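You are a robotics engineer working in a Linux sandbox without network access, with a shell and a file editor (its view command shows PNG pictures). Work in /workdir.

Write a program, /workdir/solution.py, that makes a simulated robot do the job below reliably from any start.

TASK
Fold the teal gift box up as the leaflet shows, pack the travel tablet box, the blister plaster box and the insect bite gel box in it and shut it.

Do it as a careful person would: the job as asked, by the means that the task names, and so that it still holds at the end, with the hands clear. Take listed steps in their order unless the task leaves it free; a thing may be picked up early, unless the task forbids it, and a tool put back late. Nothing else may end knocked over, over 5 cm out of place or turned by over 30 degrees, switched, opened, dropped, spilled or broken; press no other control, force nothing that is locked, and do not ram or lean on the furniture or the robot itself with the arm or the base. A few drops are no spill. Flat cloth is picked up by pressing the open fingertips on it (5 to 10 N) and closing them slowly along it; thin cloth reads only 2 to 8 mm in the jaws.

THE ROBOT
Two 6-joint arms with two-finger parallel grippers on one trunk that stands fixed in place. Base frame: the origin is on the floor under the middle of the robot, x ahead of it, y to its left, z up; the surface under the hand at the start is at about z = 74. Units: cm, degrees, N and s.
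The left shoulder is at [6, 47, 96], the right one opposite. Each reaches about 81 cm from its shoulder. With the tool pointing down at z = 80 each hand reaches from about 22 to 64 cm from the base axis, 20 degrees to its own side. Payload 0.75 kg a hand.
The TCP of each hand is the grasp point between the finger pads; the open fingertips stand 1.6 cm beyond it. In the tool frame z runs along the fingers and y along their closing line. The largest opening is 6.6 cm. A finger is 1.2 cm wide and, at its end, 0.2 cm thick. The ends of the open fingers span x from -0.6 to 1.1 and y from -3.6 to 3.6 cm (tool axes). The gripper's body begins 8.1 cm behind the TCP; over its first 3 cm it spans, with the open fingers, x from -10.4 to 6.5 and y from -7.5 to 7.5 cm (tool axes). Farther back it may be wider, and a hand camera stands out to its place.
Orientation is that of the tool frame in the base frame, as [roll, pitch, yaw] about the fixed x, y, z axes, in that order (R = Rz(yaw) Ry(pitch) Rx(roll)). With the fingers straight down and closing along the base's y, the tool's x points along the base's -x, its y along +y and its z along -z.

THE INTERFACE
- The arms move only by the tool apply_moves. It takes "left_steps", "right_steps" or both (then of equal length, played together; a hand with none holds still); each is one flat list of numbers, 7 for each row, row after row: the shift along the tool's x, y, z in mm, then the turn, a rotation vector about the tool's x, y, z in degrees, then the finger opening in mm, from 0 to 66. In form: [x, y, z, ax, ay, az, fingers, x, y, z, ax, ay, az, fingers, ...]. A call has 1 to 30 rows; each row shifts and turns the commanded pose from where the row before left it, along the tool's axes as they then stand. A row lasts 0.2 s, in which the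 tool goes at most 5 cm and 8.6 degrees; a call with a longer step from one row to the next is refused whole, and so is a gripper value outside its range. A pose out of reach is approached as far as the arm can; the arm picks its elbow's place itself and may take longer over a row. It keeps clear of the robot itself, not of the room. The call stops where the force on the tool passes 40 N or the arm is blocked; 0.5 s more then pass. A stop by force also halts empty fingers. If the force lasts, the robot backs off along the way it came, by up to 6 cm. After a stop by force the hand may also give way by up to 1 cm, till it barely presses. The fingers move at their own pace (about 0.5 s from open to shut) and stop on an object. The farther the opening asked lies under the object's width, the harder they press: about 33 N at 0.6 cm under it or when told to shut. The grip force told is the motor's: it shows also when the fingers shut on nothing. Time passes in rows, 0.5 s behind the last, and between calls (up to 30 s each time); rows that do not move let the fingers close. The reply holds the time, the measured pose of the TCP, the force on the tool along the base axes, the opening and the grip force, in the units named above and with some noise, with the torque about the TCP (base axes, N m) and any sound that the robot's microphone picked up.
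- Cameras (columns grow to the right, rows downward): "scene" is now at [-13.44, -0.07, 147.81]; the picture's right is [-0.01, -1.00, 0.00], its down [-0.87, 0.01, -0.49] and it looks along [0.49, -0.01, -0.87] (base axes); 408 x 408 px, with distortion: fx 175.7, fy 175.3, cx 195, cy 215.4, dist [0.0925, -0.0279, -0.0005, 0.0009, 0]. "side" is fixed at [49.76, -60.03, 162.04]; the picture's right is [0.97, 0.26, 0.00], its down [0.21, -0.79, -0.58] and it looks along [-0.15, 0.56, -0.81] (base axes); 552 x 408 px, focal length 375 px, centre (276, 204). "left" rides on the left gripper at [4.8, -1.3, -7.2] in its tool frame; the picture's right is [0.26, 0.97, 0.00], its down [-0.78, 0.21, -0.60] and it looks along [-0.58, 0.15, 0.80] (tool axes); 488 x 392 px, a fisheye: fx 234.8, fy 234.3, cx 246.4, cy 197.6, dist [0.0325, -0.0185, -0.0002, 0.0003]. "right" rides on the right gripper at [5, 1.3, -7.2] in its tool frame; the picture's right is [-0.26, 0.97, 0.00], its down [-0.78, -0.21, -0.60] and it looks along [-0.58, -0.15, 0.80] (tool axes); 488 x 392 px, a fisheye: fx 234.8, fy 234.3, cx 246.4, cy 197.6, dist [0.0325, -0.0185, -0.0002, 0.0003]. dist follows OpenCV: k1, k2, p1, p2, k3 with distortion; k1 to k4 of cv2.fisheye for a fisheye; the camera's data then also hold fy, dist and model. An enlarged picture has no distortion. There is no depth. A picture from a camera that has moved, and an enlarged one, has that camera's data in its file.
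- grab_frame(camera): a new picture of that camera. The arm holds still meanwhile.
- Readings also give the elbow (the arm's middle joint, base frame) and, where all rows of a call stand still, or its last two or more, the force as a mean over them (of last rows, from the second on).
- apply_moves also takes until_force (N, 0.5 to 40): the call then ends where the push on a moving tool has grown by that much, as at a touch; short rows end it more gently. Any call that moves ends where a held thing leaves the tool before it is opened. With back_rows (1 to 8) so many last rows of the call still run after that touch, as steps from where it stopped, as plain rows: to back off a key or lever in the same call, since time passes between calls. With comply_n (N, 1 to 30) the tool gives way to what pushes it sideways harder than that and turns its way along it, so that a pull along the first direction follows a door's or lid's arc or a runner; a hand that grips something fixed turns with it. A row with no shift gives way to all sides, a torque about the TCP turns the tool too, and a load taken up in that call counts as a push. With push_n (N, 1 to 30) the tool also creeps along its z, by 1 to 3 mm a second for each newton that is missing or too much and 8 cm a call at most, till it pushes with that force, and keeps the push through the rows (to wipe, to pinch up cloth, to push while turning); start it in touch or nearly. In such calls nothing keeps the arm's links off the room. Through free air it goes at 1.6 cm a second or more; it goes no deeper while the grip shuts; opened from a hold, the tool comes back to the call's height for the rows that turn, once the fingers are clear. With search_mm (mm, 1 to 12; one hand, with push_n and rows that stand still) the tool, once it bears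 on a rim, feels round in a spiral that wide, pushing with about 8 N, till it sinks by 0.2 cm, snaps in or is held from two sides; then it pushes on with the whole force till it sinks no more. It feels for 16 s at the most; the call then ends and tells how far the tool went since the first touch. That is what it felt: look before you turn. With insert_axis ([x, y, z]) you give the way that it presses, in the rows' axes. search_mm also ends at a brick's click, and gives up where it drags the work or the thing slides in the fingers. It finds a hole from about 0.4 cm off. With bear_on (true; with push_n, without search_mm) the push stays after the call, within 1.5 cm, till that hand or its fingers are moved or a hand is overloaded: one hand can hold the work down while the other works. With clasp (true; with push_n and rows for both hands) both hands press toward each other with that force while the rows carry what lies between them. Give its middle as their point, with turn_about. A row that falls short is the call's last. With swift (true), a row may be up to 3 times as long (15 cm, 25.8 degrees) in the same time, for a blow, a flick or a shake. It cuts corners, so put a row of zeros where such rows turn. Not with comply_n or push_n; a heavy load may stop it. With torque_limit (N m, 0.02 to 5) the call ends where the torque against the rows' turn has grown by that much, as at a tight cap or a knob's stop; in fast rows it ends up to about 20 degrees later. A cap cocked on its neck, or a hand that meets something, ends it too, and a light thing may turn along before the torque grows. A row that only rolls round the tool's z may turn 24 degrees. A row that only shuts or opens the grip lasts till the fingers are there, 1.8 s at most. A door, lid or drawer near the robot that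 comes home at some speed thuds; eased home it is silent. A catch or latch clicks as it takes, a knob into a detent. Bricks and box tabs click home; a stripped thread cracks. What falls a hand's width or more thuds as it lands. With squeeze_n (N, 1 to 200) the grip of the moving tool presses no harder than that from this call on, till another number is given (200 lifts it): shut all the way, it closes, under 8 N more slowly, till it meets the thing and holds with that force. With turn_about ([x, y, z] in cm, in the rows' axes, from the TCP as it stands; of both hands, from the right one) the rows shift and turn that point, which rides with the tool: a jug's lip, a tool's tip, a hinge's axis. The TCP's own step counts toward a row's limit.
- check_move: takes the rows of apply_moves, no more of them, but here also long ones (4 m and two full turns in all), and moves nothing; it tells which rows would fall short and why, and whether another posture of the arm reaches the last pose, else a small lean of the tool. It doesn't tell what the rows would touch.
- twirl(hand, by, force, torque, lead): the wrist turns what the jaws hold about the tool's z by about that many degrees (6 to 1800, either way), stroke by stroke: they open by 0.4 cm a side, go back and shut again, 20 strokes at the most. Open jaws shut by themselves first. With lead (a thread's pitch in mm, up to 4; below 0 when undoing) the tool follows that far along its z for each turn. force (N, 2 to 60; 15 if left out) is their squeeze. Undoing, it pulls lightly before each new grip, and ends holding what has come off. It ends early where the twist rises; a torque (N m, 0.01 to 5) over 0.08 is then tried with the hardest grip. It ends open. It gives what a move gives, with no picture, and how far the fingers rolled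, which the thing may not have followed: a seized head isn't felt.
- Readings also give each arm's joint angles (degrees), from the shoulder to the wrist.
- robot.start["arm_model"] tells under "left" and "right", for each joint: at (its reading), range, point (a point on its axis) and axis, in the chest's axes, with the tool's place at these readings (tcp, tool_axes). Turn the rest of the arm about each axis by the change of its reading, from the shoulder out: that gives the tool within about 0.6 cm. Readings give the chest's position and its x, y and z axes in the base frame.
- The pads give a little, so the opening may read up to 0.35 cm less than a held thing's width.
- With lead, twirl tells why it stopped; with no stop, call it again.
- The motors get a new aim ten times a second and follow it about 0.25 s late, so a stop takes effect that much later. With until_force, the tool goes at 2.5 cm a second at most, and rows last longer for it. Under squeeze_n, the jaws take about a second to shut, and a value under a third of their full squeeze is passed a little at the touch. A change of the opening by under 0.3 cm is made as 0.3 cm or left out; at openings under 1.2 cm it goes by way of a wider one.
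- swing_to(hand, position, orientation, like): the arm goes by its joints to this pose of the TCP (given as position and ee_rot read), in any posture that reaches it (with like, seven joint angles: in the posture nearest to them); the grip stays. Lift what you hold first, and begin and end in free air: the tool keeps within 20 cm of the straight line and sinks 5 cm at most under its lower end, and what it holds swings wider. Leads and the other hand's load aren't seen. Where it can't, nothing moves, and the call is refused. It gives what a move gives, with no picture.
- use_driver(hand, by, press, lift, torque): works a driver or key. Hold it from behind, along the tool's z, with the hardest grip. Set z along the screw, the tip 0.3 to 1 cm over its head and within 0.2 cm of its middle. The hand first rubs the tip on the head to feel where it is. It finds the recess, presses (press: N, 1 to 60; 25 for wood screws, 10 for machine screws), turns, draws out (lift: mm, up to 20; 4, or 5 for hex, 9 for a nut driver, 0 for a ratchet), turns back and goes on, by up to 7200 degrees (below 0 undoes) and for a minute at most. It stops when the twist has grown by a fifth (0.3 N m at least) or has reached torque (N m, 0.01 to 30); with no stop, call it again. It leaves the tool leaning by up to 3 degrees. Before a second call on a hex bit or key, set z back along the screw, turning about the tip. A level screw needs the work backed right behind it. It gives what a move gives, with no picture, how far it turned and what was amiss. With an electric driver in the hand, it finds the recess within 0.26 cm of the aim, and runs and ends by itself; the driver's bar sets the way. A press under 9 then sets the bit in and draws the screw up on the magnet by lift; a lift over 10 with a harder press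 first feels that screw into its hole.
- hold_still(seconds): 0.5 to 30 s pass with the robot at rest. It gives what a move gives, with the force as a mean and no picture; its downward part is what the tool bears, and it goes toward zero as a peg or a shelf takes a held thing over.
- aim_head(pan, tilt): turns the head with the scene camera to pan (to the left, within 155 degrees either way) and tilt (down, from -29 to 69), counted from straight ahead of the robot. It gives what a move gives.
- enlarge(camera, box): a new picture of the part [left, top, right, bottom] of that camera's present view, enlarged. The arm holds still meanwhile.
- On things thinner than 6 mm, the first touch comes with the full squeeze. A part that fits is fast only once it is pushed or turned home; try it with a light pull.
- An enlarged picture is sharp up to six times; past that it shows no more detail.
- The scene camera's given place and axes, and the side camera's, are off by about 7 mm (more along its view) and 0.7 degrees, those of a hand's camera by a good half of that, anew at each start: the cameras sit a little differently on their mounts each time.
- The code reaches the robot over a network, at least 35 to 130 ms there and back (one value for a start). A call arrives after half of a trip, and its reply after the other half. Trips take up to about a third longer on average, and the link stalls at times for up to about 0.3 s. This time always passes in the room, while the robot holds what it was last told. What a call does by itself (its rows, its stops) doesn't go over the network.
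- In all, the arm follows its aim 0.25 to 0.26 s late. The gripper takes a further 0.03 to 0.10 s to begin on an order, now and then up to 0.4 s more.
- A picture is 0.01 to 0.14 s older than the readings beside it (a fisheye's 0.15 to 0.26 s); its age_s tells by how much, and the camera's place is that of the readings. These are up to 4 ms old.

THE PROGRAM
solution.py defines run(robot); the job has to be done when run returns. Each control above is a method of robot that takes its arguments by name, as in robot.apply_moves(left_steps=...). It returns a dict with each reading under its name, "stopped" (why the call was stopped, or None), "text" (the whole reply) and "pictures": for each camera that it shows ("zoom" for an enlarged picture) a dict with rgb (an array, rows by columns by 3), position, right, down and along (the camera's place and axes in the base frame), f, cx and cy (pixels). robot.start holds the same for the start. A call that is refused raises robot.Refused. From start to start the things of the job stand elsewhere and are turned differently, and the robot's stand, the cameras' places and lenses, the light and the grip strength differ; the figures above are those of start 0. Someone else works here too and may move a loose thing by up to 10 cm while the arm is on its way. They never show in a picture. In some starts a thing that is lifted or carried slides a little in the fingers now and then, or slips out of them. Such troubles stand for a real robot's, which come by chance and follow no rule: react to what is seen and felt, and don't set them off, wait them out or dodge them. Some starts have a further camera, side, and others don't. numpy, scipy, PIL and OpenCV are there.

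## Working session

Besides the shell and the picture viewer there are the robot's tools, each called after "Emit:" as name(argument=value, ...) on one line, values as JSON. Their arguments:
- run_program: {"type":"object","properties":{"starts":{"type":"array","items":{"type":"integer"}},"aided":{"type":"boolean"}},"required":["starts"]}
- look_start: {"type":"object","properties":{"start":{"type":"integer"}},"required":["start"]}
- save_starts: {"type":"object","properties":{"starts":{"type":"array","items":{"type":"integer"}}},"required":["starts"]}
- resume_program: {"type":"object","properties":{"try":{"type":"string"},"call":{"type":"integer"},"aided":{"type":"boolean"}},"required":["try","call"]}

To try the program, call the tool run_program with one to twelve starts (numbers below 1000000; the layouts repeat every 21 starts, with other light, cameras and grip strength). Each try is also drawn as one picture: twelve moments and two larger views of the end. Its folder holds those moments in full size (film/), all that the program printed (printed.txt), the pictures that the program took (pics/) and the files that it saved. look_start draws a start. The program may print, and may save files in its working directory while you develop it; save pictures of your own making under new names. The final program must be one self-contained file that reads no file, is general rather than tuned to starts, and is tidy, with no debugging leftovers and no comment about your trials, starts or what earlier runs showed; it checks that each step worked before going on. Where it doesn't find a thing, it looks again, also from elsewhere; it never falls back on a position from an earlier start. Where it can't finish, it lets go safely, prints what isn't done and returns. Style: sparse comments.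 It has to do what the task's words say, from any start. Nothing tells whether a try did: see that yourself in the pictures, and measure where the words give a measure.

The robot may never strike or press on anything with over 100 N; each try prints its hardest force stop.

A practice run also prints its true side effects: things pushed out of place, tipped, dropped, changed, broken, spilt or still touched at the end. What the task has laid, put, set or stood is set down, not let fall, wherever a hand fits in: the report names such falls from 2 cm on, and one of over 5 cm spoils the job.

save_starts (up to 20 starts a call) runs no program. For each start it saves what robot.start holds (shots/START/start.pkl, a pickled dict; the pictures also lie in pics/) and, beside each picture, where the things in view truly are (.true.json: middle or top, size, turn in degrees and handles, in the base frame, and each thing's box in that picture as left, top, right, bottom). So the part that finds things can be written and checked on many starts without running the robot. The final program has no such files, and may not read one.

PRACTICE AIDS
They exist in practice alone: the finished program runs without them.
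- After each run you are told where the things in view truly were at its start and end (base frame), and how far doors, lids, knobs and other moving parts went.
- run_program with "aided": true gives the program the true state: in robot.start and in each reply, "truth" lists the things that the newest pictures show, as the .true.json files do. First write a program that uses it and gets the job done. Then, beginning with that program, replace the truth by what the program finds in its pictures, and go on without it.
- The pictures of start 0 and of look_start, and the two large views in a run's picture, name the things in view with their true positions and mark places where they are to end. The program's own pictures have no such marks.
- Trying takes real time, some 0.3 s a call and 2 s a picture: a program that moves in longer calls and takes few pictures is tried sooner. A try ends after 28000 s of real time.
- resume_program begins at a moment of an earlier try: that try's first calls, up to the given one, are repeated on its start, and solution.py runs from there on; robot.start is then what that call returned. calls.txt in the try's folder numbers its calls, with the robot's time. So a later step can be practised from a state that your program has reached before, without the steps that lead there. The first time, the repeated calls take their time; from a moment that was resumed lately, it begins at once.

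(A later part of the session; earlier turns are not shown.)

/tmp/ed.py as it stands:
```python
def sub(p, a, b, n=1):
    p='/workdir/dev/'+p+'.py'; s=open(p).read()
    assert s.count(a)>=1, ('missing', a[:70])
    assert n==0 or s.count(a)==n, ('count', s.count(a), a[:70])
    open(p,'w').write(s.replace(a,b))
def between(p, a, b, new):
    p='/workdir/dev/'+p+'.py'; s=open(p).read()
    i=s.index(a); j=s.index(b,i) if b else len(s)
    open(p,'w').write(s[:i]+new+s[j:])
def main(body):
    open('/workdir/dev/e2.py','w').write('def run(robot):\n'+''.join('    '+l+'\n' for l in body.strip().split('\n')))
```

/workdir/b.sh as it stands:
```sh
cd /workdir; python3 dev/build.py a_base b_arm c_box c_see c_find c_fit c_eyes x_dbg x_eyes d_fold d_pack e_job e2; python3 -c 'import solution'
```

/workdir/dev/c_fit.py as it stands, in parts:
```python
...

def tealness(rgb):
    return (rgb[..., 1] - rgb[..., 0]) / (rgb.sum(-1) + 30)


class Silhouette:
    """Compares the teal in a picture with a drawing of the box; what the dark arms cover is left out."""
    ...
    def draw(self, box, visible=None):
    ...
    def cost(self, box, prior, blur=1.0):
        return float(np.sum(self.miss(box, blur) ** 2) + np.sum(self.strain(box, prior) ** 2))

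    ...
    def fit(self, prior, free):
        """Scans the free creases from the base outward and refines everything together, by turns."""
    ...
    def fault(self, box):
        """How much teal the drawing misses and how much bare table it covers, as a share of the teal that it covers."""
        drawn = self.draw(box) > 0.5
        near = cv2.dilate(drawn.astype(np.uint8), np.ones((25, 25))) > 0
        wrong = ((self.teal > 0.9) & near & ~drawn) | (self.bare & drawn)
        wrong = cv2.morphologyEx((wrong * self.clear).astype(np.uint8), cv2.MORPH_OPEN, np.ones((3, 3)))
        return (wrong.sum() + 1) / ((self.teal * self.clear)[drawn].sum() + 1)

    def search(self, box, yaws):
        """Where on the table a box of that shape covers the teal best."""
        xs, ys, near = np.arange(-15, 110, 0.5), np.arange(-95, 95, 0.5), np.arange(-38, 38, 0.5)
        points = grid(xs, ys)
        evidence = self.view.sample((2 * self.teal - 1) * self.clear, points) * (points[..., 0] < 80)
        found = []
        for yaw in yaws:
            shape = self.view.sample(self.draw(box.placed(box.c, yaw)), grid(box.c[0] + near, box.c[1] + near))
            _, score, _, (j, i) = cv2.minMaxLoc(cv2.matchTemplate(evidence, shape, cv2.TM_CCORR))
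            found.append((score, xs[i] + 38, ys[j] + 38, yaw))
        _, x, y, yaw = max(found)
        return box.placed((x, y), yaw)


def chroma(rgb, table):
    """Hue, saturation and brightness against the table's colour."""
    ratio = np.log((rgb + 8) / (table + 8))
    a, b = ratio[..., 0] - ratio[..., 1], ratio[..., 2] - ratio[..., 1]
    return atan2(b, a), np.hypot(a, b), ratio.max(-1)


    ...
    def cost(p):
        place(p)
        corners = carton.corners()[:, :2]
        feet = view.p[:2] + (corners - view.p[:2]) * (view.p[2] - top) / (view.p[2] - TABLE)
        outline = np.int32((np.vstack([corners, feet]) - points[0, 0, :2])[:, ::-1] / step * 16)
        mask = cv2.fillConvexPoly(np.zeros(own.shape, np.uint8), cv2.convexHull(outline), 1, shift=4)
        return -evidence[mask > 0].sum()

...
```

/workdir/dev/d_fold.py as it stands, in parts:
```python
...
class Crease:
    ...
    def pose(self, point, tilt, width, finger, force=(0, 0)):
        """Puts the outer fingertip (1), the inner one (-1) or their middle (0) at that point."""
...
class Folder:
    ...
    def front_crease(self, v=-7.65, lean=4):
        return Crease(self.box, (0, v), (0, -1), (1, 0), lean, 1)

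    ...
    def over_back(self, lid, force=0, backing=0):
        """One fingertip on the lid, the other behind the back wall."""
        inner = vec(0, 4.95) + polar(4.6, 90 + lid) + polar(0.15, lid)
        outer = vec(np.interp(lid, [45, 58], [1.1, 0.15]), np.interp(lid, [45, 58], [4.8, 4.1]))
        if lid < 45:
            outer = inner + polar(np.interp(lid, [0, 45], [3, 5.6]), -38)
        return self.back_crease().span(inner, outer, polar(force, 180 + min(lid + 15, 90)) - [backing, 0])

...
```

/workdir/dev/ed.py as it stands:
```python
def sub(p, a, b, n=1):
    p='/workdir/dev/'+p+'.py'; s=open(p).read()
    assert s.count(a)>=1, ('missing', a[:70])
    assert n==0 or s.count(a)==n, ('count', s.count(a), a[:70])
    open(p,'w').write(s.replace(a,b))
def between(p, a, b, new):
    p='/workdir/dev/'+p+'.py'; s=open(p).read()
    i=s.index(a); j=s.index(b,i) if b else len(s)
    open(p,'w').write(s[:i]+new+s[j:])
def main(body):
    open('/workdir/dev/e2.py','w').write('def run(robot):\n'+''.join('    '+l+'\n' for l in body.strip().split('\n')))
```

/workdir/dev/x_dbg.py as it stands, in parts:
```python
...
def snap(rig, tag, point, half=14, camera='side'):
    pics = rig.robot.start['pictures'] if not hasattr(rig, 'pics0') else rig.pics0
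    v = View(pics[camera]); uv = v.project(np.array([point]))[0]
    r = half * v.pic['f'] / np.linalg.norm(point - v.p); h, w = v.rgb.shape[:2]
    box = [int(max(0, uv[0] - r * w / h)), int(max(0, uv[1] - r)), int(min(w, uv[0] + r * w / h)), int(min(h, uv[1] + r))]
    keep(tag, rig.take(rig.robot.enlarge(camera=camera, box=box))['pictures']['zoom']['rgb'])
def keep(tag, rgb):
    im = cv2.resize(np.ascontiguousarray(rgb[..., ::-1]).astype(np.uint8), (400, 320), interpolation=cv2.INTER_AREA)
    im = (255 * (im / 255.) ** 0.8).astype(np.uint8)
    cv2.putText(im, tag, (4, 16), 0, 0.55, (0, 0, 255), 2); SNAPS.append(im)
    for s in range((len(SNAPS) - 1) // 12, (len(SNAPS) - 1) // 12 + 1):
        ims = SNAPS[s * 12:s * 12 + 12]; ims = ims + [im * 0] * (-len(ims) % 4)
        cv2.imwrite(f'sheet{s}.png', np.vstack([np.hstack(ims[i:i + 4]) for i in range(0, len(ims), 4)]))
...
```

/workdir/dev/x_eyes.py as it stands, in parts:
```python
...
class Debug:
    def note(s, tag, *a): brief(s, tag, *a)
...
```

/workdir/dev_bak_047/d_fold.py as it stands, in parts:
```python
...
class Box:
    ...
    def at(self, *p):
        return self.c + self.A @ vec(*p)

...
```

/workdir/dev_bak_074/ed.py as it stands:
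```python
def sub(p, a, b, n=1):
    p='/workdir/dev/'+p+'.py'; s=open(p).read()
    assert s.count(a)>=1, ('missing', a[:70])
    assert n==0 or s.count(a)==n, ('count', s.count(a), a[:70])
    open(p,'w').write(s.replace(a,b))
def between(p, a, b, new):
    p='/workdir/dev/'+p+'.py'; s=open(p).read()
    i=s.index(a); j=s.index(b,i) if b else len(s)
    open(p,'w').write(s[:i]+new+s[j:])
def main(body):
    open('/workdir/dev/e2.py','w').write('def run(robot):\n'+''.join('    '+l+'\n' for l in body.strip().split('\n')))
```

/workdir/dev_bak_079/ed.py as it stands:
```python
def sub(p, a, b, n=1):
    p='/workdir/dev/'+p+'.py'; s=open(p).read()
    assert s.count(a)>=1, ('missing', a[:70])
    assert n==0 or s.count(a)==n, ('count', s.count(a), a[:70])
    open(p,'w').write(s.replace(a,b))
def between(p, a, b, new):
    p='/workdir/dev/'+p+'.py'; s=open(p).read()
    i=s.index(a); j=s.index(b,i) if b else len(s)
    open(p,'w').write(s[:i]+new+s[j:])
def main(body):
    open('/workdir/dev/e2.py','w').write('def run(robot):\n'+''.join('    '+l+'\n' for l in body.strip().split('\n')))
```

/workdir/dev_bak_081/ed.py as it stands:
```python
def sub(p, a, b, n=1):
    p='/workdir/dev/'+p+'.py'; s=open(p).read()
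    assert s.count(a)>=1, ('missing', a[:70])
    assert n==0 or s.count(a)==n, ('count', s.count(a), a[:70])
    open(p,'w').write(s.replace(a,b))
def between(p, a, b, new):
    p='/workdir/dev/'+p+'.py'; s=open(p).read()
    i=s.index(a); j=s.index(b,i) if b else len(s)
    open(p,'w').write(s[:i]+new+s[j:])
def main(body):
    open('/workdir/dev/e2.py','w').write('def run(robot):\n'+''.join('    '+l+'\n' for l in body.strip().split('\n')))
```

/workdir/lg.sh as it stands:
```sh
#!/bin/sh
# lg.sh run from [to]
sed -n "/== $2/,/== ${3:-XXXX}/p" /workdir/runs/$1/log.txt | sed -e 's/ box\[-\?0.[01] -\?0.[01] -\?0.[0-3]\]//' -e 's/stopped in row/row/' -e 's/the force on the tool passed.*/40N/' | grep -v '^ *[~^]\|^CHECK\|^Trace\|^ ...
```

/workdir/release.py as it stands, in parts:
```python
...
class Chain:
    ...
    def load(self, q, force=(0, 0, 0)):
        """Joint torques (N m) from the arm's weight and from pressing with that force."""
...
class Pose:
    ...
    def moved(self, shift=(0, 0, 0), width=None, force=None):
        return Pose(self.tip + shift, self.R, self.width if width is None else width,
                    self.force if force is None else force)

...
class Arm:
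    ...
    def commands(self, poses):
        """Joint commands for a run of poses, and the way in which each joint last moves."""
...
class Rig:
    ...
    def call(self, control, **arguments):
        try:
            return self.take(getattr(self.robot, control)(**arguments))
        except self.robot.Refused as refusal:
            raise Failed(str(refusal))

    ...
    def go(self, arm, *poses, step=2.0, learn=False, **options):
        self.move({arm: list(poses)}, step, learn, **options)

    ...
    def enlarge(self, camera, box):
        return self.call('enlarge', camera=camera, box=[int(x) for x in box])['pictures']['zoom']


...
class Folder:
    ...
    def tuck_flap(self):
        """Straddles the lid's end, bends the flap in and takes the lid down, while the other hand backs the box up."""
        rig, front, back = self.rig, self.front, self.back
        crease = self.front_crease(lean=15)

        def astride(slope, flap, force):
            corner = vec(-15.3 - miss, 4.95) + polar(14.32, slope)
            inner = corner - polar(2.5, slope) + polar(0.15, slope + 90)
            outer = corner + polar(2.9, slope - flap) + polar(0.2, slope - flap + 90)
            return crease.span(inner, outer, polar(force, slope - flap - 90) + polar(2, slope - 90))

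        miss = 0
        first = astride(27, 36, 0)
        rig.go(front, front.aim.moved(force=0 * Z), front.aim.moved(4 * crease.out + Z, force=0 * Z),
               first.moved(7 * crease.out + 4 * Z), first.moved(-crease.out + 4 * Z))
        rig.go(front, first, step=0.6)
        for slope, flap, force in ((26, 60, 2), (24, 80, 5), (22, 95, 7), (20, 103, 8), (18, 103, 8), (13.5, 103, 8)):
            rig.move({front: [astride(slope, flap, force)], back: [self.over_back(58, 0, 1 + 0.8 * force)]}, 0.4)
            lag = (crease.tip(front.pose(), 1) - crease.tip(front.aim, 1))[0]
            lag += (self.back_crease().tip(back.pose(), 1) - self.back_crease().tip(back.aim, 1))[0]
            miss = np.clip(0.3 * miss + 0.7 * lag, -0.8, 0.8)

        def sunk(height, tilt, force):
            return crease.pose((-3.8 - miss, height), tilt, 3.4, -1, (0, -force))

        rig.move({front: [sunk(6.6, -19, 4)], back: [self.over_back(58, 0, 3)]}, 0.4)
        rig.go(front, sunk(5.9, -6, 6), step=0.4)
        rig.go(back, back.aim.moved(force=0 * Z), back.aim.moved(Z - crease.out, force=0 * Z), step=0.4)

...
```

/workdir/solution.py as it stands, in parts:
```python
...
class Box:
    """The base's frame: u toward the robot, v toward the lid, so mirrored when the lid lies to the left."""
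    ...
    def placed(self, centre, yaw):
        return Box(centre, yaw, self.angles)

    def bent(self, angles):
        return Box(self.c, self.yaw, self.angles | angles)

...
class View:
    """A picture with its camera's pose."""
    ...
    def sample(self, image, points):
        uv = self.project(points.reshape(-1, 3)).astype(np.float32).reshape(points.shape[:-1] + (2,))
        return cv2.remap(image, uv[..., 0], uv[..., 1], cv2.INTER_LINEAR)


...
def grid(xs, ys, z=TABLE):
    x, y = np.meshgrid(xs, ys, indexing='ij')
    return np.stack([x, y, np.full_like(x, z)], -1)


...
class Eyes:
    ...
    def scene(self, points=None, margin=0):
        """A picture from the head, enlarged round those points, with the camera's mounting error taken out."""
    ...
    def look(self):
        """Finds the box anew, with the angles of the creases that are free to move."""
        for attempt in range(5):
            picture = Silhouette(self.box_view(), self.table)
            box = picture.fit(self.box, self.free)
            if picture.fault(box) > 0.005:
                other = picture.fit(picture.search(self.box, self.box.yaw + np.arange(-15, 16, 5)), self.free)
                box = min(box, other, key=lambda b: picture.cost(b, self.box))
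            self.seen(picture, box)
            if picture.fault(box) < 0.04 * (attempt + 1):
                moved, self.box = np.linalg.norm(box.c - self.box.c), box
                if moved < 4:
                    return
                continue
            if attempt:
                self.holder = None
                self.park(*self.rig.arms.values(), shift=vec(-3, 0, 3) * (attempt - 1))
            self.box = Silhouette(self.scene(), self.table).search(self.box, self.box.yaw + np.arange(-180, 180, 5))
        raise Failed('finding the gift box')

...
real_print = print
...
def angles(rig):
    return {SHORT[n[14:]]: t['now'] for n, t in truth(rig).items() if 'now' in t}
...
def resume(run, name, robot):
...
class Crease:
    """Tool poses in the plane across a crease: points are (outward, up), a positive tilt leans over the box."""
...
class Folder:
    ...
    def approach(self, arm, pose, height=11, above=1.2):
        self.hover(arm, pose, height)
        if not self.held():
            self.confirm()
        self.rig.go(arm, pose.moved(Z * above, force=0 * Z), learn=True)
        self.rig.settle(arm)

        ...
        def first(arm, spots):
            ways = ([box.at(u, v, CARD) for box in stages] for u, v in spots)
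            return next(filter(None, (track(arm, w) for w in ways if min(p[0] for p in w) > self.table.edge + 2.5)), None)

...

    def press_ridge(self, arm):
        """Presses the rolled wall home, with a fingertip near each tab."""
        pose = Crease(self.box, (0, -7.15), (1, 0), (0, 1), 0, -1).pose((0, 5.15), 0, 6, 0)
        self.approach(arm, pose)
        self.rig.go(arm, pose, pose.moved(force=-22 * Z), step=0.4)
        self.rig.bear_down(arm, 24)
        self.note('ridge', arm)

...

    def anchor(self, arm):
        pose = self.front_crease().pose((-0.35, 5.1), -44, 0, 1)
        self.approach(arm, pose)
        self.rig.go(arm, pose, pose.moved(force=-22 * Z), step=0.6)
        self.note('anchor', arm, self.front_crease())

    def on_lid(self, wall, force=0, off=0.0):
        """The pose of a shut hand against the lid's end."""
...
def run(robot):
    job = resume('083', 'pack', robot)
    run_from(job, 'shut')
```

```bash
cd /workdir && sed -n 468,500p runs/083_start2105/calls.txt | tr '\n' ';'
```

```text
468 994.8 s apply_moves;469 999.7 s apply_moves;470 1001.1 s apply_moves;471 1005.4 s apply_moves;472 1006.5 s apply_moves;473 1006.6 s enlarge;474 1008.9 s apply_moves;475 1009.9 s apply_moves;476 1011.0 s apply_moves;477 1012.0 s apply_moves;478 1014.1 s apply_moves;479 1015.5 s apply_moves;480 1018.8 s apply_moves;481 1021.3 s apply_moves;482 1026.5 s apply_moves;483 1029.2 s apply_moves;484 1031.7 s apply_moves;485 1032.9 s apply_moves;486 1038.0 s apply_moves;487 1040.0 s apply_moves;488 1043.7 s apply_moves;489 1047.2 s apply_moves;490 1050.3 s apply_moves;491 1052.3 s apply_moves;492 1053.6 s apply_moves;493 1055.4 s apply_moves;494 1060.9 s apply_moves;495 1064.2 s apply_moves;496 1065.8 s apply_moves;497 1067.7 s apply_moves;498 1072.4 s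 apply_moves;499 1072.5 s enlarge;500 1073.8 s grab_frame;
```

```bash
cd /workdir/dev && cp /tmp/d_fold_keep.py d_fold.py && cat > p_tmp.py <<'EOF'
from ed import *
main("""
job = load('083_start2105/pack', robot)
rig, front, back = job.rig, job.front, job.back
front.aim = job.front_crease().pose((-0.35, 5.1), -44, 0, 1).moved(force=-22 * Z)
front.command = front.commands([front.aim.moved(Z, force=0 * Z), front.aim])[0][-1]
back.aim = job.over_back(58, 3, 2)
crease = job.front_crease(lean=15)
job.note('now', front, crease)
a0 = front.aim.moved(force=0 * Z)
rig.go(front, a0, a0.moved(4 * crease.out + Z))
job.note('wd', front, crease)
for i in range(3):
    rig.call('hold_still', seconds=1); job.note('wait', front, crease)
snap(rig, 'wd', job.box.at(0, -5, 5))
""")
EOF
python3 p_tmp.py; cd .. && sh b.sh
```

```text
(no output)
```

Emit:
resume_program(try="083_start2105", call=485, aided=true)

```text
start 2105: the program ran to its end; ended at 1040 s after 5 calls; force stops 0; side effects: travel box roll is still touched; travel box lid is still touched; picture: runs/085_start2105/film.png
truly, at the start (base frame, cm): teal gift box middle [38.8, 5.7, 74.1], turned -174.0 degrees; travel tablet box middle [44.7, 31.7, 74.9], turned 88.0 degrees; teal gift box inside top [38.8, 5.5, 74.3], turned -174.0 degrees; blister plaster box middle [60.3, 36.1, 74.8], turned 69.0 degrees; insect bite gel box middle [46.9, -33.7, 75.0], turned -110.0 degrees; teal gift box right back ear middle [28.8, -5.4, 74.1], turned to 0.0 degrees (shut 90.0, open 0.0); teal gift box right lid wing middle [30.7, -15.1, 74.1], turned to 0.0 degrees (shut 90.0, open 0.0); teal gift box back wall middle [39.8, -4.4, 74.1], turned to -0.0 degrees (shut 90.0, open 0.0); teal gift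 box lid middle [40.7, -13.9, 74.1], turned to 0.0 degrees (shut 90.0, open 0.0); teal gift box right side middle [27.8, 4.6, 74.1], turned to 0.0 degrees (shut 90.0, open 0.0); teal gift box lid flap middle [41.6, -22.9, 74.1], turned to 0.0 degrees (shut 90.0, open 0.0); teal gift box left lid wing middle [50.7, -13.2, 74.1], turned to 0.0 degrees (shut 90.0, open 0.0); teal gift box left back ear middle [50.8, -3.2, 74.1], turned to 0.0 degrees (shut 90.0, open 0.0); teal gift box inner wall middle [37.3, 21.1, 74.1], turned to 0.0 degrees (shut 90.0, open 0.0); teal gift box wall top middle [37.5, 18.4, 74.1], turned to -0.0 degrees (shut 90.0, open 0.0); teal gift box front wall middle [37.8, 15.7, 74.1], turned to -0.0 degrees (shut 90.0, open 0.0)
truly, at the end (base frame, cm): teal gift box middle [41.4, 7.0, 75.0], turned 178.0 degrees; travel tablet box middle [36.4, 6.2, 76.0], turned 87.0 degrees; teal gift box inside top [41.4, 6.9, 75.1], turned 178.0 degrees; blister plaster box middle [45.8, 6.2, 75.9], turned -92.0 degrees; insect bite gel box middle [41.1, 6.4, 76.1], turned -92.0 degrees; teal gift box wall top middle [41.7, 13.9, 80.5], turned to 91.0 degrees (shut 90.0, open 0.0); teal gift box front wall middle [41.7, 14.4, 78.2], turned to 89.4 degrees (shut 90.0, open 0.0); teal gift box inner wall middle [41.6, 13.7, 78.1], turned to 88.1 degrees (shut 90.0, open 0.0); teal gift box back wall middle [41.2, -1.2, 76.5], turned to 81.0 degrees (shut 90.0, open 0.0); teal gift box lid middle [41.3, 1.0, 85.4], turned to 38.5 degrees (shut 90.0, open 0.0); teal gift box left back ear middle [47.2, -0.6, 76.6], turned to 92.2 degrees (shut 90.0, open 0.0); teal gift box right back ear middle [35.3, -0.2, 76.6], turned to 91.6 degrees (shut 90.0,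 open 0.0); teal gift box left lid wing middle [49.4, 2.6, 84.9], turned to 95.0 degrees (shut 90.0, open 0.0); teal gift box right lid wing middle [33.3, 3.1, 85.0], turned to 95.4 degrees (shut 90.0, open 0.0); teal gift box left side middle [50.1, 6.5, 77.3], turned to 89.4 degrees (shut 90.0, open 0.0); teal gift box right side middle [32.8, 7.0, 77.4], turned to 90.7 degrees (shut 90.0, open 0.0)
truly, parts that move: teal gift box right back ear turns from 90 (shut) to 0 (open) degrees: 0 at the start, 0 to 91.7 on the way, 91.6 at the end; teal gift box right lid wing turns from 90 (shut) to 0 (open) degrees: 0 at the start, 0 to 95.5 on the way, 95.4 at the end; teal gift box back wall turns from 90 (shut) to 0 (open) degrees: -0 at the start, -0 to 90.6 on the way, 81 at the end; teal gift box lid turns from 90 (shut) to 0 (open) degrees: 0 at the start, -0.1 to 56.7 on the way, 38.5 at the end; teal gift box right side turns from 90 (shut) to 0 (open) degrees: 0 at the start, 0 to 90.7 on the way, 90.7 at the end; teal gift box lid flap turns from 90 (shut) to 0 (open) degrees: 0 at the start, 0 to 51.1 on the way, 51.1 at the end; teal gift box left lid wing turns from 90 (shut) to 0 (open) degrees: 0 at the start, 0 to 95 on the way, 95 at the end; teal gift box left back ear turns from 90 (shut) to 0 (open) degrees: 0 at the start, 0 to 92.2 on the way, 92.2 at the end
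```

```bash
cd /workdir && cat runs/085_start2105/log.txt
```

```text
now      BW=91 FW=90 LID=57 (-0.49,5.05)(-0.39,4.95) w=0.0 g=23 F=[ 3 -2 13]
wd       BW=81 FW=89 LID=39 box[0.4 -4.2 0.2] tilt 6 (-1.00,6.60)(-0.90,6.51) w=0.0 g=24 F=[10 -8 -9]
wait      box[0.4 -4.2 0.2] tilt 6 (-0.99,6.59)(-0.89,6.50) w=0.0 g=23 F=[ 11  -7 -10]
wait      box[0.4 -4.2 -0.1] tilt 6 (-1.00,6.59)(-0.90,6.49) w=0.0 g=24 F=[ 11  -6 -10]
wait      box[0.4 -4.2 0.1] tilt 6 (-1.01,6.59)(-0.91,6.50) w=0.0 g=24 F=[11 -7 -9]
```

```bash
cd /workdir/dev && cat > p_tmp.py <<'EOF'
from ed import *
main("""
job = load('083_start2105/pack', robot)
rig, front, back = job.rig, job.front, job.back
front.aim = job.front_crease().pose((-0.35, 5.1), -44, 0, 1).moved(force=-22 * Z)
front.command = front.commands([front.aim.moved(Z, force=0 * Z), front.aim])[0][-1]
back.aim = job.over_back(58, 3, 2)
crease = job.front_crease(lean=15)
job.note('now', front, crease)
a0 = front.aim.moved(force=0 * Z)
rig.go(front, a0, a0.moved(-2 * a0.R[:, 2]))
job.note('wd', front, crease)
snap(rig, 'wd', job.box.at(0, -5, 5), 8)
rig.go(front, a0.moved(4 * crease.out + 2 * Z))
job.note('wd', front, crease)
""")
EOF
python3 p_tmp.py; cd .. && sh b.sh
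```

```text
(no output)
```

Emit:
resume_program(try="083_start2105", call=485, aided=true)

```text
start 2105: the program ran to its end; ended at 1036 s after 3 calls; force stops 0; side effects: travel box roll is still touched; travel box lid is still touched; picture: runs/086_start2105/film.png
truly, at the start (base frame, cm): teal gift box middle [38.8, 5.7, 74.1], turned -174.0 degrees; travel tablet box middle [44.7, 31.7, 74.9], turned 88.0 degrees; teal gift box inside top [38.8, 5.5, 74.3], turned -174.0 degrees; blister plaster box middle [60.3, 36.1, 74.8], turned 69.0 degrees; insect bite gel box middle [46.9, -33.7, 75.0], turned -110.0 degrees; teal gift box right back ear middle [28.8, -5.4, 74.1], turned to 0.0 degrees (shut 90.0, open 0.0); teal gift box right lid wing middle [30.7, -15.1, 74.1], turned to 0.0 degrees (shut 90.0, open 0.0); teal gift box back wall middle [39.8, -4.4, 74.1], turned to -0.0 degrees (shut 90.0, open 0.0); teal gift box lid middle [40.7, -13.9, 74.1], turned to 0.0 degrees (shut 90.0, open 0.0); teal gift box right side middle [27.8, 4.6, 74.1], turned to 0.0 degrees (shut 90.0, open 0.0); teal gift box lid flap middle [41.6, -22.9, 74.1], turned to 0.0 degrees (shut 90.0, open 0.0); teal gift box left lid wing middle [50.7, -13.2, 74.1], turned to 0.0 degrees (shut 90.0, open 0.0); teal gift box left back ear middle [50.8, -3.2, 74.1], turned to 0.0 degrees (shut 90.0, open 0.0); teal gift box inner wall middle [37.3, 21.1, 74.1], turned to 0.0 degrees (shut 90.0, open 0.0); teal gift box wall top middle [37.5, 18.4, 74.1], turned to -0.0 degrees (shut 90.0, open 0.0); teal gift box front wall middle [37.8, 15.7, 74.1], turned to -0.0 degrees (shut 90.0, open 0.0)
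truly, at the end (base frame, cm): teal gift box middle [41.6, 7.4, 75.7], turned 179.0 degrees; travel tablet box middle [36.7, 6.5, 76.4], turned 88.0 degrees; teal gift box inside top [41.6, 7.2, 75.8], turned 179.0 degrees; blister plaster box middle [46.0, 6.5, 76.7], turned -91.0 degrees; insect bite gel box middle [41.3, 6.6, 76.7], turned -91.0 degrees; teal gift box wall top middle [41.6, 13.9, 81.6], turned to 91.0 degrees (shut 90.0, open 0.0); teal gift box front wall middle [41.7, 14.6, 79.3], turned to 89.4 degrees (shut 90.0, open 0.0); teal gift box inner wall middle [41.7, 13.9, 79.2], turned to 88.1 degrees (shut 90.0, open 0.0); teal gift box back wall middle [41.4, -0.9, 76.7], turned to 82.3 degrees (shut 90.0, open 0.0); teal gift box lid middle [41.2, 0.9, 85.7], turned to 37.6 degrees (shut 90.0, open 0.0); teal gift box left back ear middle [47.4, -0.2, 77.0], turned to 92.2 degrees (shut 90.0, open 0.0); teal gift box right back ear middle [35.5, 0.0, 76.6], turned to 91.5 degrees (shut 90.0, open 0.0); teal gift box left lid wing middle [49.3, 2.6, 85.6], turned to 95.0 degrees (shut 90.0, open 0.0); teal gift box right lid wing middle [33.2, 2.9, 85.1], turned to 95.5 degrees (shut 90.0, open 0.0); teal gift box left side middle [50.2, 6.8, 78.3], turned to 89.4 degrees (shut 90.0, open 0.0); teal gift box right side middle [32.9, 7.2, 77.8], turned to 90.7 degrees (shut 90.0, open 0.0)
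truly, parts that move: teal gift box right back ear turns from 90 (shut) to 0 (open) degrees: 0 at the start, 0 to 91.7 on the way, 91.5 at the end; teal gift box right lid wing turns from 90 (shut) to 0 (open) degrees: 0 at the start, 0 to 95.5 on the way, 95.5 at the end; teal gift box back wall turns from 90 (shut) to 0 (open) degrees: -0 at the start, -0 to 90.6 on the way, 82.3 at the end; teal gift box lid turns from 90 (shut) to 0 (open) degrees: 0 at the start, 0 to 56.7 on the way, 37.6 at the end; teal gift box right side turns from 90 (shut) to 0 (open) degrees: 0 at the start, 0 to 90.7 on the way, 90.7 at the end; teal gift box lid flap turns from 90 (shut) to 0 (open) degrees: 0 at the start, 0 to 51.1 on the way, 51.1 at the end; teal gift box left lid wing turns from 90 (shut) to 0 (open) degrees: 0 at the start, 0 to 95 on the way, 95 at the end; teal gift box left back ear turns from 90 (shut) to 0 (open) degrees: 0 at the start, 0 to 92.2 on the way, 92.2 at the end
```

```bash
cd /workdir && cat runs/086_start2105/log.txt
```

```text
now      BW=91 FW=90 LID=57 (-0.49,5.05)(-0.39,4.95) w=0.0 g=23 F=[ 3 -2 13]
wd       FW=89 LID=55 box[0.5 -1.8 0.4] tilt 8 (-1.18,6.96)(-1.08,6.86) w=0.0 g=24 F=[ 11  -9 -10]
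wd       BW=82 LID=38 box[0.2 -4.6 0.4] tilt 10 (-1.36,7.62)(-1.26,7.52) w=0.0 g=24 F=[12 -6 -8]
```

View /workdir/runs/086_start2105/sheet0.png

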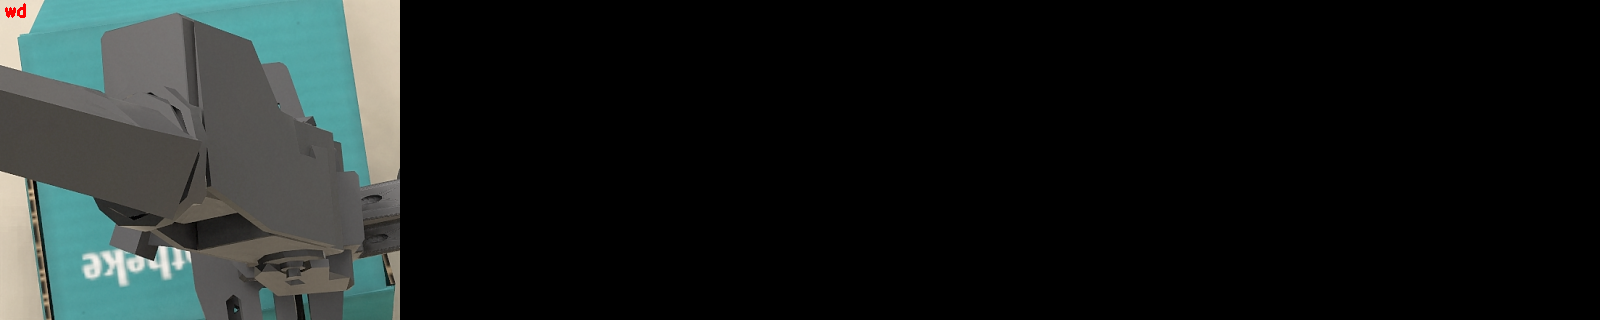

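```bash
cd /workdir/dev && cat > p_tmp.py <<'EOF'
from ed import *
main("""
job = load('083_start2105/pack', robot)
rig, front, back = job.rig, job.front, job.back
front.aim = job.front_crease().pose((-0.35, 5.1), -44, 0, 1).moved(force=-22 * Z)
front.command = front.commands([front.aim.moved(Z, force=0 * Z), front.aim])[0][-1]
back.aim = job.over_back(58, 3, 2)
crease = job.front_crease(lean=15)
job.note('now', front, crease)
keep('a', rig.enlarge(front.name, (190, 130, 310, 230))['rgb'])
a0 = job.front_crease().pose((-0.35, 5.1), -44, 1.5, 1)
rig.go(front, a0, a0, step=0.6)
job.note('open', front, crease)
keep('b', rig.enlarge(front.name, (190, 130, 310, 230))['rgb'])
rig.go(front, a0.moved(-2 * a0.R[:, 2]))
job.note('wd', front, crease)
rig.go(front, a0.moved(4 * crease.out + 2 * Z))
job.note('wd', front, crease)
""")
EOF
python3 p_tmp.py; cd .. && sh b.sh
```

```text
(no output)
```

Emit:
resume_program(try="083_start2105", call=485, aided=true)

```text
start 2105: the program ran to its end; ended at 1038 s after 5 calls; force stops 0; side effects: travel box roll is still touched; travel box lid is still touched; tk tablets does not stay where it was left; picture: runs/087_start2105/film.png
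truly, at the start (base frame, cm): teal gift box middle [38.8, 5.7, 74.1], turned -174.0 degrees; travel tablet box middle [44.7, 31.7, 74.9], turned 88.0 degrees; teal gift box inside top [38.8, 5.5, 74.3], turned -174.0 degrees; blister plaster box middle [60.3, 36.1, 74.8], turned 69.0 degrees; insect bite gel box middle [46.9, -33.7, 75.0], turned -110.0 degrees; teal gift box right back ear middle [28.8, -5.4, 74.1], turned to 0.0 degrees (shut 90.0, open 0.0); teal gift box right lid wing middle [30.7, -15.1, 74.1], turned to 0.0 degrees (shut 90.0, open 0.0); teal gift box back wall middle [39.8, -4.4, 74.1], turned to -0.0 degrees (shut 90.0, open 0.0); teal gift box lid middle [40.7, -13.9, 74.1], turned to 0.0 degrees (shut 90.0, open 0.0); teal gift box right side middle [27.8, 4.6, 74.1], turned to 0.0 degrees (shut 90.0, open 0.0); teal gift box lid flap middle [41.6, -22.9, 74.1], turned to 0.0 degrees (shut 90.0, open 0.0); teal gift box left lid wing middle [50.7, -13.2, 74.1], turned to 0.0 degrees (shut 90.0, open 0.0); teal gift box left back ear middle [50.8, -3.2, 74.1], turned to 0.0 degrees (shut 90.0, open 0.0); teal gift box inner wall middle [37.3, 21.1, 74.1], turned to 0.0 degrees (shut 90.0, open 0.0); teal gift box wall top middle [37.5, 18.4, 74.1], turned to -0.0 degrees (shut 90.0, open 0.0); teal gift box front wall middle [37.8, 15.7, 74.1], turned to -0.0 degrees (shut 90.0, open 0.0)
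truly, at the end (base frame, cm): teal gift box middle [41.7, 7.5, 75.6], turned 178.0 degrees; travel tablet box middle [36.7, 6.5, 76.4], turned 88.0 degrees; teal gift box inside top [41.7, 7.3, 75.7], turned 178.0 degrees; blister plaster box middle [46.0, 6.5, 76.6], turned -91.0 degrees; insect bite gel box middle [41.3, 6.7, 76.6], turned -92.0 degrees; teal gift box wall top middle [41.7, 14.0, 81.5], turned to 92.2 degrees (shut 90.0, open 0.0); teal gift box front wall middle [41.8, 14.7, 79.2], turned to 89.5 degrees (shut 90.0, open 0.0); teal gift box inner wall middle [41.7, 14.0, 79.1], turned to 86.9 degrees (shut 90.0, open 0.0); teal gift box back wall middle [41.4, -0.8, 76.7], turned to 81.9 degrees (shut 90.0, open 0.0); teal gift box lid middle [41.2, 0.9, 85.7], turned to 37.0 degrees (shut 90.0, open 0.0); teal gift box left back ear middle [47.4, -0.2, 77.1], turned to 92.2 degrees (shut 90.0, open 0.0); teal gift box right back ear middle [35.5, 0.1, 76.6], turned to 91.5 degrees (shut 90.0, open 0.0); teal gift box left lid wing middle [49.3, 2.5, 85.7], turned to 95.0 degrees (shut 90.0, open 0.0); teal gift box right lid wing middle [33.2, 3.0, 85.2], turned to 95.4 degrees (shut 90.0, open 0.0); teal gift box left side middle [50.3, 6.9, 78.3], turned to 89.5 degrees (shut 90.0, open 0.0); teal gift box right side middle [33.0, 7.3, 77.7], turned to 90.7 degrees (shut 90.0, open 0.0)
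truly, parts that move: teal gift box right back ear turns from 90 (shut) to 0 (open) degrees: 0 at the start, 0 to 91.7 on the way, 91.5 at the end; teal gift box right lid wing turns from 90 (shut) to 0 (open) degrees: 0 at the start, 0 to 95.5 on the way, 95.4 at the end; teal gift box back wall turns from 90 (shut) to 0 (open) degrees: -0 at the start, -0 to 90.6 on the way, 81.9 at the end; teal gift box lid turns from 90 (shut) to 0 (open) degrees: 0 at the start, 0 to 56.7 on the way, 37 at the end; teal gift box right side turns from 90 (shut) to 0 (open) degrees: 0 at the start, 0 to 90.7 on the way, 90.7 at the end; teal gift box lid flap turns from 90 (shut) to 0 (open) degrees: 0 at the start, 0 to 55.3 on the way, 44.8 at the end; teal gift box left lid wing turns from 90 (shut) to 0 (open) degrees: 0 at the start, 0 to 95 on the way, 95 at the end; teal gift box left back ear turns from 90 (shut) to 0 (open) degrees: 0 at the start, 0 to 92.3 on the way, 92.2 at the end
```

```bash
cd /workdir && cat runs/087_start2105/log.txt
```

```text
now      BW=91 FW=90 LID=57 (-0.49,5.05)(-0.39,4.95) w=0.0 g=23 F=[ 3 -2 13]
open     FL=55 IW=87 LID=54 WT=92 (-1.70,6.22)(-0.49,5.06) w=1.54 g=0 F=[-4  8 -4]
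wd       FL=45 LID=53 box[0.5 -2.0 0.4] tilt 8 (-2.34,8.10)(-1.12,6.90) w=1.57 g=0 F=[ 9 -6 -9]
wd       BW=82 LID=37 box[0.2 -4.7 0.2] tilt 9 (-2.48,8.71)(-1.26,7.51) w=1.57 g=0 F=[11 -6 -8]
```

View /workdir/runs/087_start2105/sheet0.png

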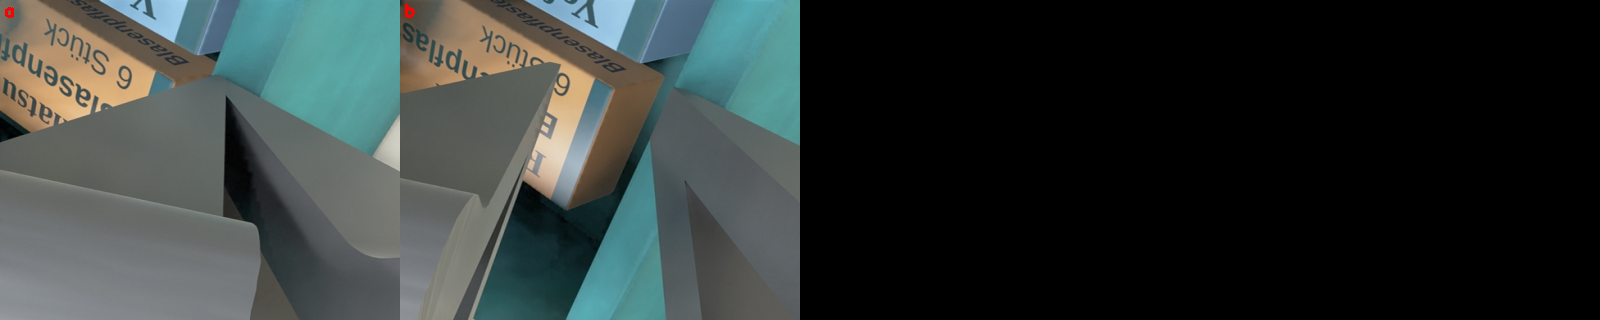

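```bash
cd /workdir/dev && cat > p_tmp.py <<'EOF'
from ed import *
sub('d_fold', """    def anchor(self, arm):
        pose = self.front_crease().pose((-0.35, 5.1), -44, 0, 1)
        self.approach(arm, pose)
        self.rig.go(arm, pose, pose.moved(force=-22 * Z), step=0.6)
        self.note('anchor', arm, self.front_crease())
""", """    def anchor(self, arm):
        \"\"\"Holds the box down by the front wall, with the fingertips across it so that they cannot wedge in a crease.\"\"\"
        pose = self.on_ridge(-6.95, -44)
        self.approach(arm, pose)
        self.rig.go(arm, pose, pose.moved(force=-22 * Z), step=0.6)
        self.note('anchor', arm, self.front_crease())
""")
sub('d_fold', """    def press_ridge(self, arm):
        \"\"\"Presses the rolled wall home, with a fingertip near each tab.\"\"\"
        pose = Crease(self.box, (0, -7.15), (1, 0), (0, 1), 0, -1).pose((0, 5.15), 0, 6, 0)
""", """    def on_ridge(self, v, lean):
        return Crease(self.box, (0, v), (1, 0), (0, 1), lean, -1).pose((0, 5.15), 0, 6, 0)

    def press_ridge(self, arm):
        \"\"\"Presses the rolled wall home, with a fingertip near each tab.\"\"\"
        pose = self.on_ridge(-7.15, 0)
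""")
sub('d_fold', """        rig.go(front, front.aim.moved(force=0 * Z), front.aim.moved(4 * crease.out + Z, force=0 * Z),
               first.moved(7 * crease.out + 4 * Z), first.moved(-crease.out + 4 * Z))
""", """        loose = front.aim.moved(force=0 * Z)
        rig.go(front, loose, loose.moved(0.8 * Z), step=0.6)
        self.note('off', front, self.front_crease())
        rig.go(front, loose.moved(6 * crease.out + 1.5 * Z), first.moved(7 * crease.out + 4 * Z),
               first.moved(-crease.out + 4 * Z))
""")
sub('c_fit', """    def search(self, box, yaws):
        \"\"\"Where on the table a box of that shape covers the teal best.\"\"\"
""", """    def search(self, box, yaws, free=()):
        \"\"\"Where on the table, and in which of its resting shapes, the box covers the teal best.\"\"\"
""")
between('c_fit', """        for yaw in yaws:
            shape = self.view""", "\n\ndef chroma", """        for form in [box] + [box.bent(angles) for angles in RESTS if set(angles) <= set(free)]:
            for yaw in yaws:
                shape = self.view.sample(self.draw(form.placed(box.c, yaw)), grid(box.c[0] + near, box.c[1] + near))
                _, score, _, (j, i) = cv2.minMaxLoc(cv2.matchTemplate(evidence, shape, cv2.TM_CCORR))
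                found.append((score, form.placed((xs[i] + 38, ys[j] + 38), yaw)))
        return max(found, key=lambda pair: pair[0])[1]
""")
sub('c_fit', """

def tealness""", """RESTS = [{'back': 30, 'lid': 0}, {'back': 52, 'lid': 25}, {'back': 55, 'lid': 45}, {'back': 88, 'lid': 90}]


def tealness""")
sub('c_eyes', "picture.search(self.box, self.box.yaw + np.arange(-15, 16, 5)), self.free)", "picture.search(self.box, self.box.yaw + np.arange(-15, 16, 5), self.free), self.free)")
sub('c_eyes', """            self.box = Silhouette(self.scene(), self.table).search(self.box, self.box.yaw + np.arange(-180, 180, 5))
""", """            turns = np.arange(-180, 180, 5) if self.box.angles['front'] < 80 else np.arange(-40, 41, 5)
            self.box = Silhouette(self.scene(), self.table).search(self.box, self.box.yaw + turns, self.free)
""")
main("job = resume('083', 'pack', robot)\nrun_from(job, 'shut')")
EOF
python3 p_tmp.py; cd .. && sh b.sh; grep -n -B3 -A3 '^RESTS' dev/c_fit.py; cat dev/lk.py; cat dev/t17.py
cat > dev/t18.py <<'EOF'
import sys, pickle, time; sys.path.insert(0, '/workdir')
from solution import *
import solution
d = pickle.load(open('/workdir/runs/083_start2105/look39.pkl', 'rb'))
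v = View(d['pic']); v.p, v.R = d['p'], d['R']
class T: colour = d['colour']
pic = Silhouette(v, T); prior = Box(*d['prior'])
t = time.time()
b = pic.search(prior, prior.yaw + np.arange(-15, 16, 5), d['free']); real_print(b.c, b.yaw, b.angles['back'], b.angles['lid'], time.time() - t)
b = pic.fit(b, d['free']); real_print(b.c, b.yaw, [round(b.angles[k]) for k in d['free']], pic.fault(b), pic.cost(b, prior))
b = pic.fit(prior, d['free']); real_print(b.c, b.yaw, [round(b.angles[k]) for k in d['free']], pic.fault(b), pic.cost(b, prior))
EOF
cd /tmp && python3 /workdir/dev/t18.py
```

```text
49-         + [[{'back': a, 'lid': b} for a in range(0, 91, 10) for b in range(0, 91, 10)]]
50-         + [[{('ear', s, e): a} for a in range(-60, 61, 10)] for s in (-1, 1) for e in (-1, 1)]
51-         + [[{'flap': a} for a in range(-10, 121, 10)]])
52:RESTS = [{'back': 30, 'lid': 0}, {'back': 52, 'lid': 25}, {'back': 55, 'lid': 45}, {'back': 88, 'lid': 90}]
53-
54-
55-def tealness(rgb):
import sys,pickle,cv2,numpy as np
ims=[]
for a in sys.argv[1:]:
    r,k=a.split(':')
    if k.isdigit(): rgb=pickle.load(open(f'/workdir/runs/{r}/look{int(k):02d}.pkl','rb'))['pic']['rgb']
    else: rgb=list(pickle.load(open(f'/workdir/runs/{r}/{k}.pkl','rb'))[0][3]['rig'][3]['last']['pictures'].values())[0]['rgb']
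    im=cv2.resize(np.ascontiguousarray(rgb[...,::-1]),(408,408)); cv2.putText(im,a,(4,16),0,0.5,(0,0,255),2); ims.append(im)
n=min(len(ims),3); ims+=[ims[0]*0]*(-len(ims)%n)
cv2.imwrite('/workdir/v/a.png',np.vstack([np.hstack(ims[i:i+n]) for i in range(0,len(ims),n)]))
from t11 import *
for d in sorted(glob.glob('/workdir/runs/078*')):
    if not os.path.exists(d+'/pack.pkl'): continue
    j=ld(d[14:]+'/pack'); a=j.front
    ok=[a.reaches(j.side_crease(s,.3,-25,1).span((-r,2.05),(-1.3,2.6),(0,0)).moved(h*Z),1) for s in (-1,1) for r in (2.9,4.9) for h in (0,4)]
    f=sorted(glob.glob(d+f'/pics/*_{a.name}.png'))[-1]; im=cv2.imread(f)[...,2]
    # head check on the last carton close-up
    n=int(f.split('/')[-1].split('_')[0]); zs=[z for z in sorted(glob.glob(d+'/pics/*_zoom.png')) if int(z.split('/')[-1].split('_')[0])<n]
    v=zoom(j,zs[-1]); o=[]
    for c,u in zip(j.cartons,(4.4,-4.5,0)):
        spots = grid(*[np.linspace(-0.3, 0.3, 12)] * 2, 1.15) * c.size; ax=j.box.dir(0,1,0)
        r=v.sample(v.rgb[...,0],j.box.at(u,.3,0)+spots@np.array([ax,np.cross(Z,ax),Z]))/j.table.colour[0]; o.append('%.2f/%.2f'%(np.mean(r>.5),np.median(r)))
    r=v.sample(v.rgb[...,0],grid(np.linspace(-5,5,9),np.linspace(14,20,5),5)@j.box.A.T+j.box.c)/j.table.colour[0]
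    print(d[14:],all(ok),np.percentile(im,[30,50,80,90]),*o,'teal %.2f'%np.percentile(r,90))
[42. 11. 74.] 178.39977633375648 52 25 0.1117091178894043
[42.31 10.43 74.  ] 179.8625031556315 [44, 30, 54] 0.008077866515300685 9267.514501157242
[42.39  4.9  74.  ] 157.29723342831576 [83, 17, 0] 0.33055043254990063 16986.601075864673
```

Emit:
resume_program(try="083_start2105", call=469, aided=true)

```text
start 2105: the program ran to its end; ended at 1095 s after 40 calls; force stops 0; side effects: none; picture: runs/088_start2105/film.png
truly, at the start (base frame, cm): teal gift box middle [38.8, 5.7, 74.1], turned -174.0 degrees; travel tablet box middle [44.7, 31.7, 74.9], turned 88.0 degrees; teal gift box inside top [38.8, 5.5, 74.3], turned -174.0 degrees; blister plaster box middle [60.3, 36.1, 74.8], turned 69.0 degrees; insect bite gel box middle [46.9, -33.7, 75.0], turned -110.0 degrees; teal gift box right back ear middle [28.8, -5.4, 74.1], turned to 0.0 degrees (shut 90.0, open 0.0); teal gift box right lid wing middle [30.7, -15.1, 74.1], turned to 0.0 degrees (shut 90.0, open 0.0); teal gift box back wall middle [39.8, -4.4, 74.1], turned to -0.0 degrees (shut 90.0, open 0.0); teal gift box lid middle [40.7, -13.9, 74.1], turned to 0.0 degrees (shut 90.0, open 0.0); teal gift box right side middle [27.8, 4.6, 74.1], turned to 0.0 degrees (shut 90.0, open 0.0); teal gift box lid flap middle [41.6, -22.9, 74.1], turned to 0.0 degrees (shut 90.0, open 0.0); teal gift box left lid wing middle [50.7, -13.2, 74.1], turned to 0.0 degrees (shut 90.0, open 0.0); teal gift box left back ear middle [50.8, -3.2, 74.1], turned to 0.0 degrees (shut 90.0, open 0.0); teal gift box inner wall middle [37.3, 21.1, 74.1], turned to 0.0 degrees (shut 90.0, open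 0.0); teal gift box wall top middle [37.5, 18.4, 74.1], turned to -0.0 degrees (shut 90.0, open 0.0); teal gift box front wall middle [37.8, 15.7, 74.1], turned to -0.0 degrees (shut 90.0, open 0.0)
truly, at the end (base frame, cm): teal gift box middle [41.6, 2.9, 74.1], turned 179.0 degrees; travel tablet box middle [36.7, 2.2, 75.2], turned 89.0 degrees; teal gift box inside top [41.6, 2.8, 74.3], turned 179.0 degrees; blister plaster box middle [46.0, 2.3, 75.1], turned -91.0 degrees; insect bite gel box middle [41.3, 2.4, 75.3], turned -91.0 degrees; teal gift box wall top middle [41.7, 10.3, 78.9], turned to 91.8 degrees (shut 90.0, open 0.0); teal gift box front wall middle [41.7, 10.6, 76.6], turned to 89.4 degrees (shut 90.0, open 0.0); teal gift box inner wall middle [41.7, 9.9, 76.6], turned to 88.3 degrees (shut 90.0, open 0.0); teal gift box lid flap middle [41.7, 9.5, 77.0], turned to 85.9 degrees (shut 90.0, open 0.0); face cream pot middle [42.7, 81.7, 110.9], turned -81.0 degrees; teal gift box back wall middle [41.5, -4.8, 76.6], turned to 87.4 degrees (shut 90.0, open 0.0); camomile tea box middle [42.5, -84.5, 84.0], turned -90.0 degrees; teal gift box right back ear middle [35.6, -4.3, 76.5], turned to 89.5 degrees (shut 90.0, open 0.0)
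truly, parts that move: teal gift box right back ear turns from 90 (shut) to 0 (open) degrees: 0 at the start, 0 to 91.7 on the way, 89.5 at the end; teal gift box right lid wing turns from 90 (shut) to 0 (open) degrees: 0 at the start, 0 to 95.5 on the way, 95 at the end; teal gift box back wall turns from 90 (shut) to 0 (open) degrees: -0 at the start, -0 to 90.6 on the way, 87.4 at the end; teal gift box lid turns from 90 (shut) to 0 (open) degrees: 0 at the start, -0.1 to 92.7 on the way, 92.7 at the end; teal gift box right side turns from 90 (shut) to 0 (open) degrees: 0 at the start, 0 to 90.7 on the way, 90.7 at the end; teal gift box lid flap turns from 90 (shut) to 0 (open) degrees: 0 at the start, 0 to 105.1 on the way, 85.9 at the end; teal gift box left lid wing turns from 90 (shut) to 0 (open) degrees: 0 at the start, 0 to 95 on the way, 94.5 at the end; teal gift box left back ear turns from 90 (shut) to 0 (open) degrees: 0 at the start, 0 to 92.2 on the way, 89.4 at the end
from 083_start2105/pack.pkl 0.01
{'FW': 90, 'WT': 88, 'IW': 92, 'BW': 88, 'LID': 97, 'FL': 59, 's-': 90, 'e--': 90, 'e-+': 90, 'w-': 97, 's+': 90, 'e+-': 90, 'e++': 90, 'w+': 97} calls 509
```

```bash
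cd /workdir && ./lg.sh 088_start2105 shut
```

```text
== shut
anchor    (-0.34,4.93)(-0.32,4.89) w=5.95 g=1 F=[-3  2 14]
up       BW=85 LID=8 F=[-12  -9  -2] e=[-0.01 -0.16  0.04]
lowered  BW=91 LID=58 (-3.67,7.17)(0.37,3.76) w=5.15 g=0 F=[ -9 -12   7]
anchor2   (-0.30,4.91)(-0.28,4.89) w=5.95 g=1 F=[-4  0 14]
off      FL=49 LID=56 box[0.1 -0.3 0.2] (-0.75,5.65)(-0.71,5.74) w=5.92 g=0 F=[ 9 -5 -9]
first    FL=48 LID=62 box[0.0 -0.3 0.6] (-5.14,10.29)(-0.03,11.02) w=5.02 g=0 F=[ 2 -4  5]
f26 60 0.22 FL=59 LID=66 box[0.1 -0.3 0.2] (-4.80,9.81)(0.05,9.36) w=4.74 g=0 F=[ 12 -14  -2]
f24 80 -0.08 BW=90 FL=78 LID=70 (-4.50,9.31)(-0.39,7.95) w=4.19 g=0 F=[ 12 -10  -2]
f22 95 -0.02 FL=93 LID=72 box[0.1 0.1 1.0] (-4.39,9.14)(-0.86,7.18) w=3.9 g=1 F=[11 -8 -4]
f20 103 -0.12 FL=104 LID=73 box[0.1 0.1 1.0] (-4.38,8.98)(-1.32,6.75) w=3.65 g=2 F=[2 1 5]
f18 103 -0.15 LID=75 box[0.2 0.1 1.7] (-4.26,8.60)(-1.27,6.27) w=3.65 g=1 F=[0 1 5]
f13.5 103 -0.23 FL=105 LID=80 box[0.2 0.1 1.7] (-4.05,7.76)(-1.27,5.19) w=3.65 g=1 F=[1 0 5]
open     BW=87 FL=91 LID=87 lbe=89 rbe=89 box[0.1 -0.2 1.3] (-3.85,6.35)(-0.54,5.21) w=3.36 g=0 F=[-8 10  3]
down     FL=89 LID=90 box[0.2 -0.2 1.0] (-3.62,5.56)(-0.14,5.22) w=3.36 g=0 F=[-8 12  3]
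look39 BW=88 LID=97 FL=59/89 
look40 LID=97/90 FL=59/89 
rim      FL=87 LID=93 (-2.40,5.02)(-0.50,5.02) w=1.76 g=0 F=[ 1  1 10]
rim      FW=90 lfe=90 (-2.46,5.06)(-0.56,5.05) w=1.76 g=1 F=[ 2 -6 17]
look41 FL=59/86 
```

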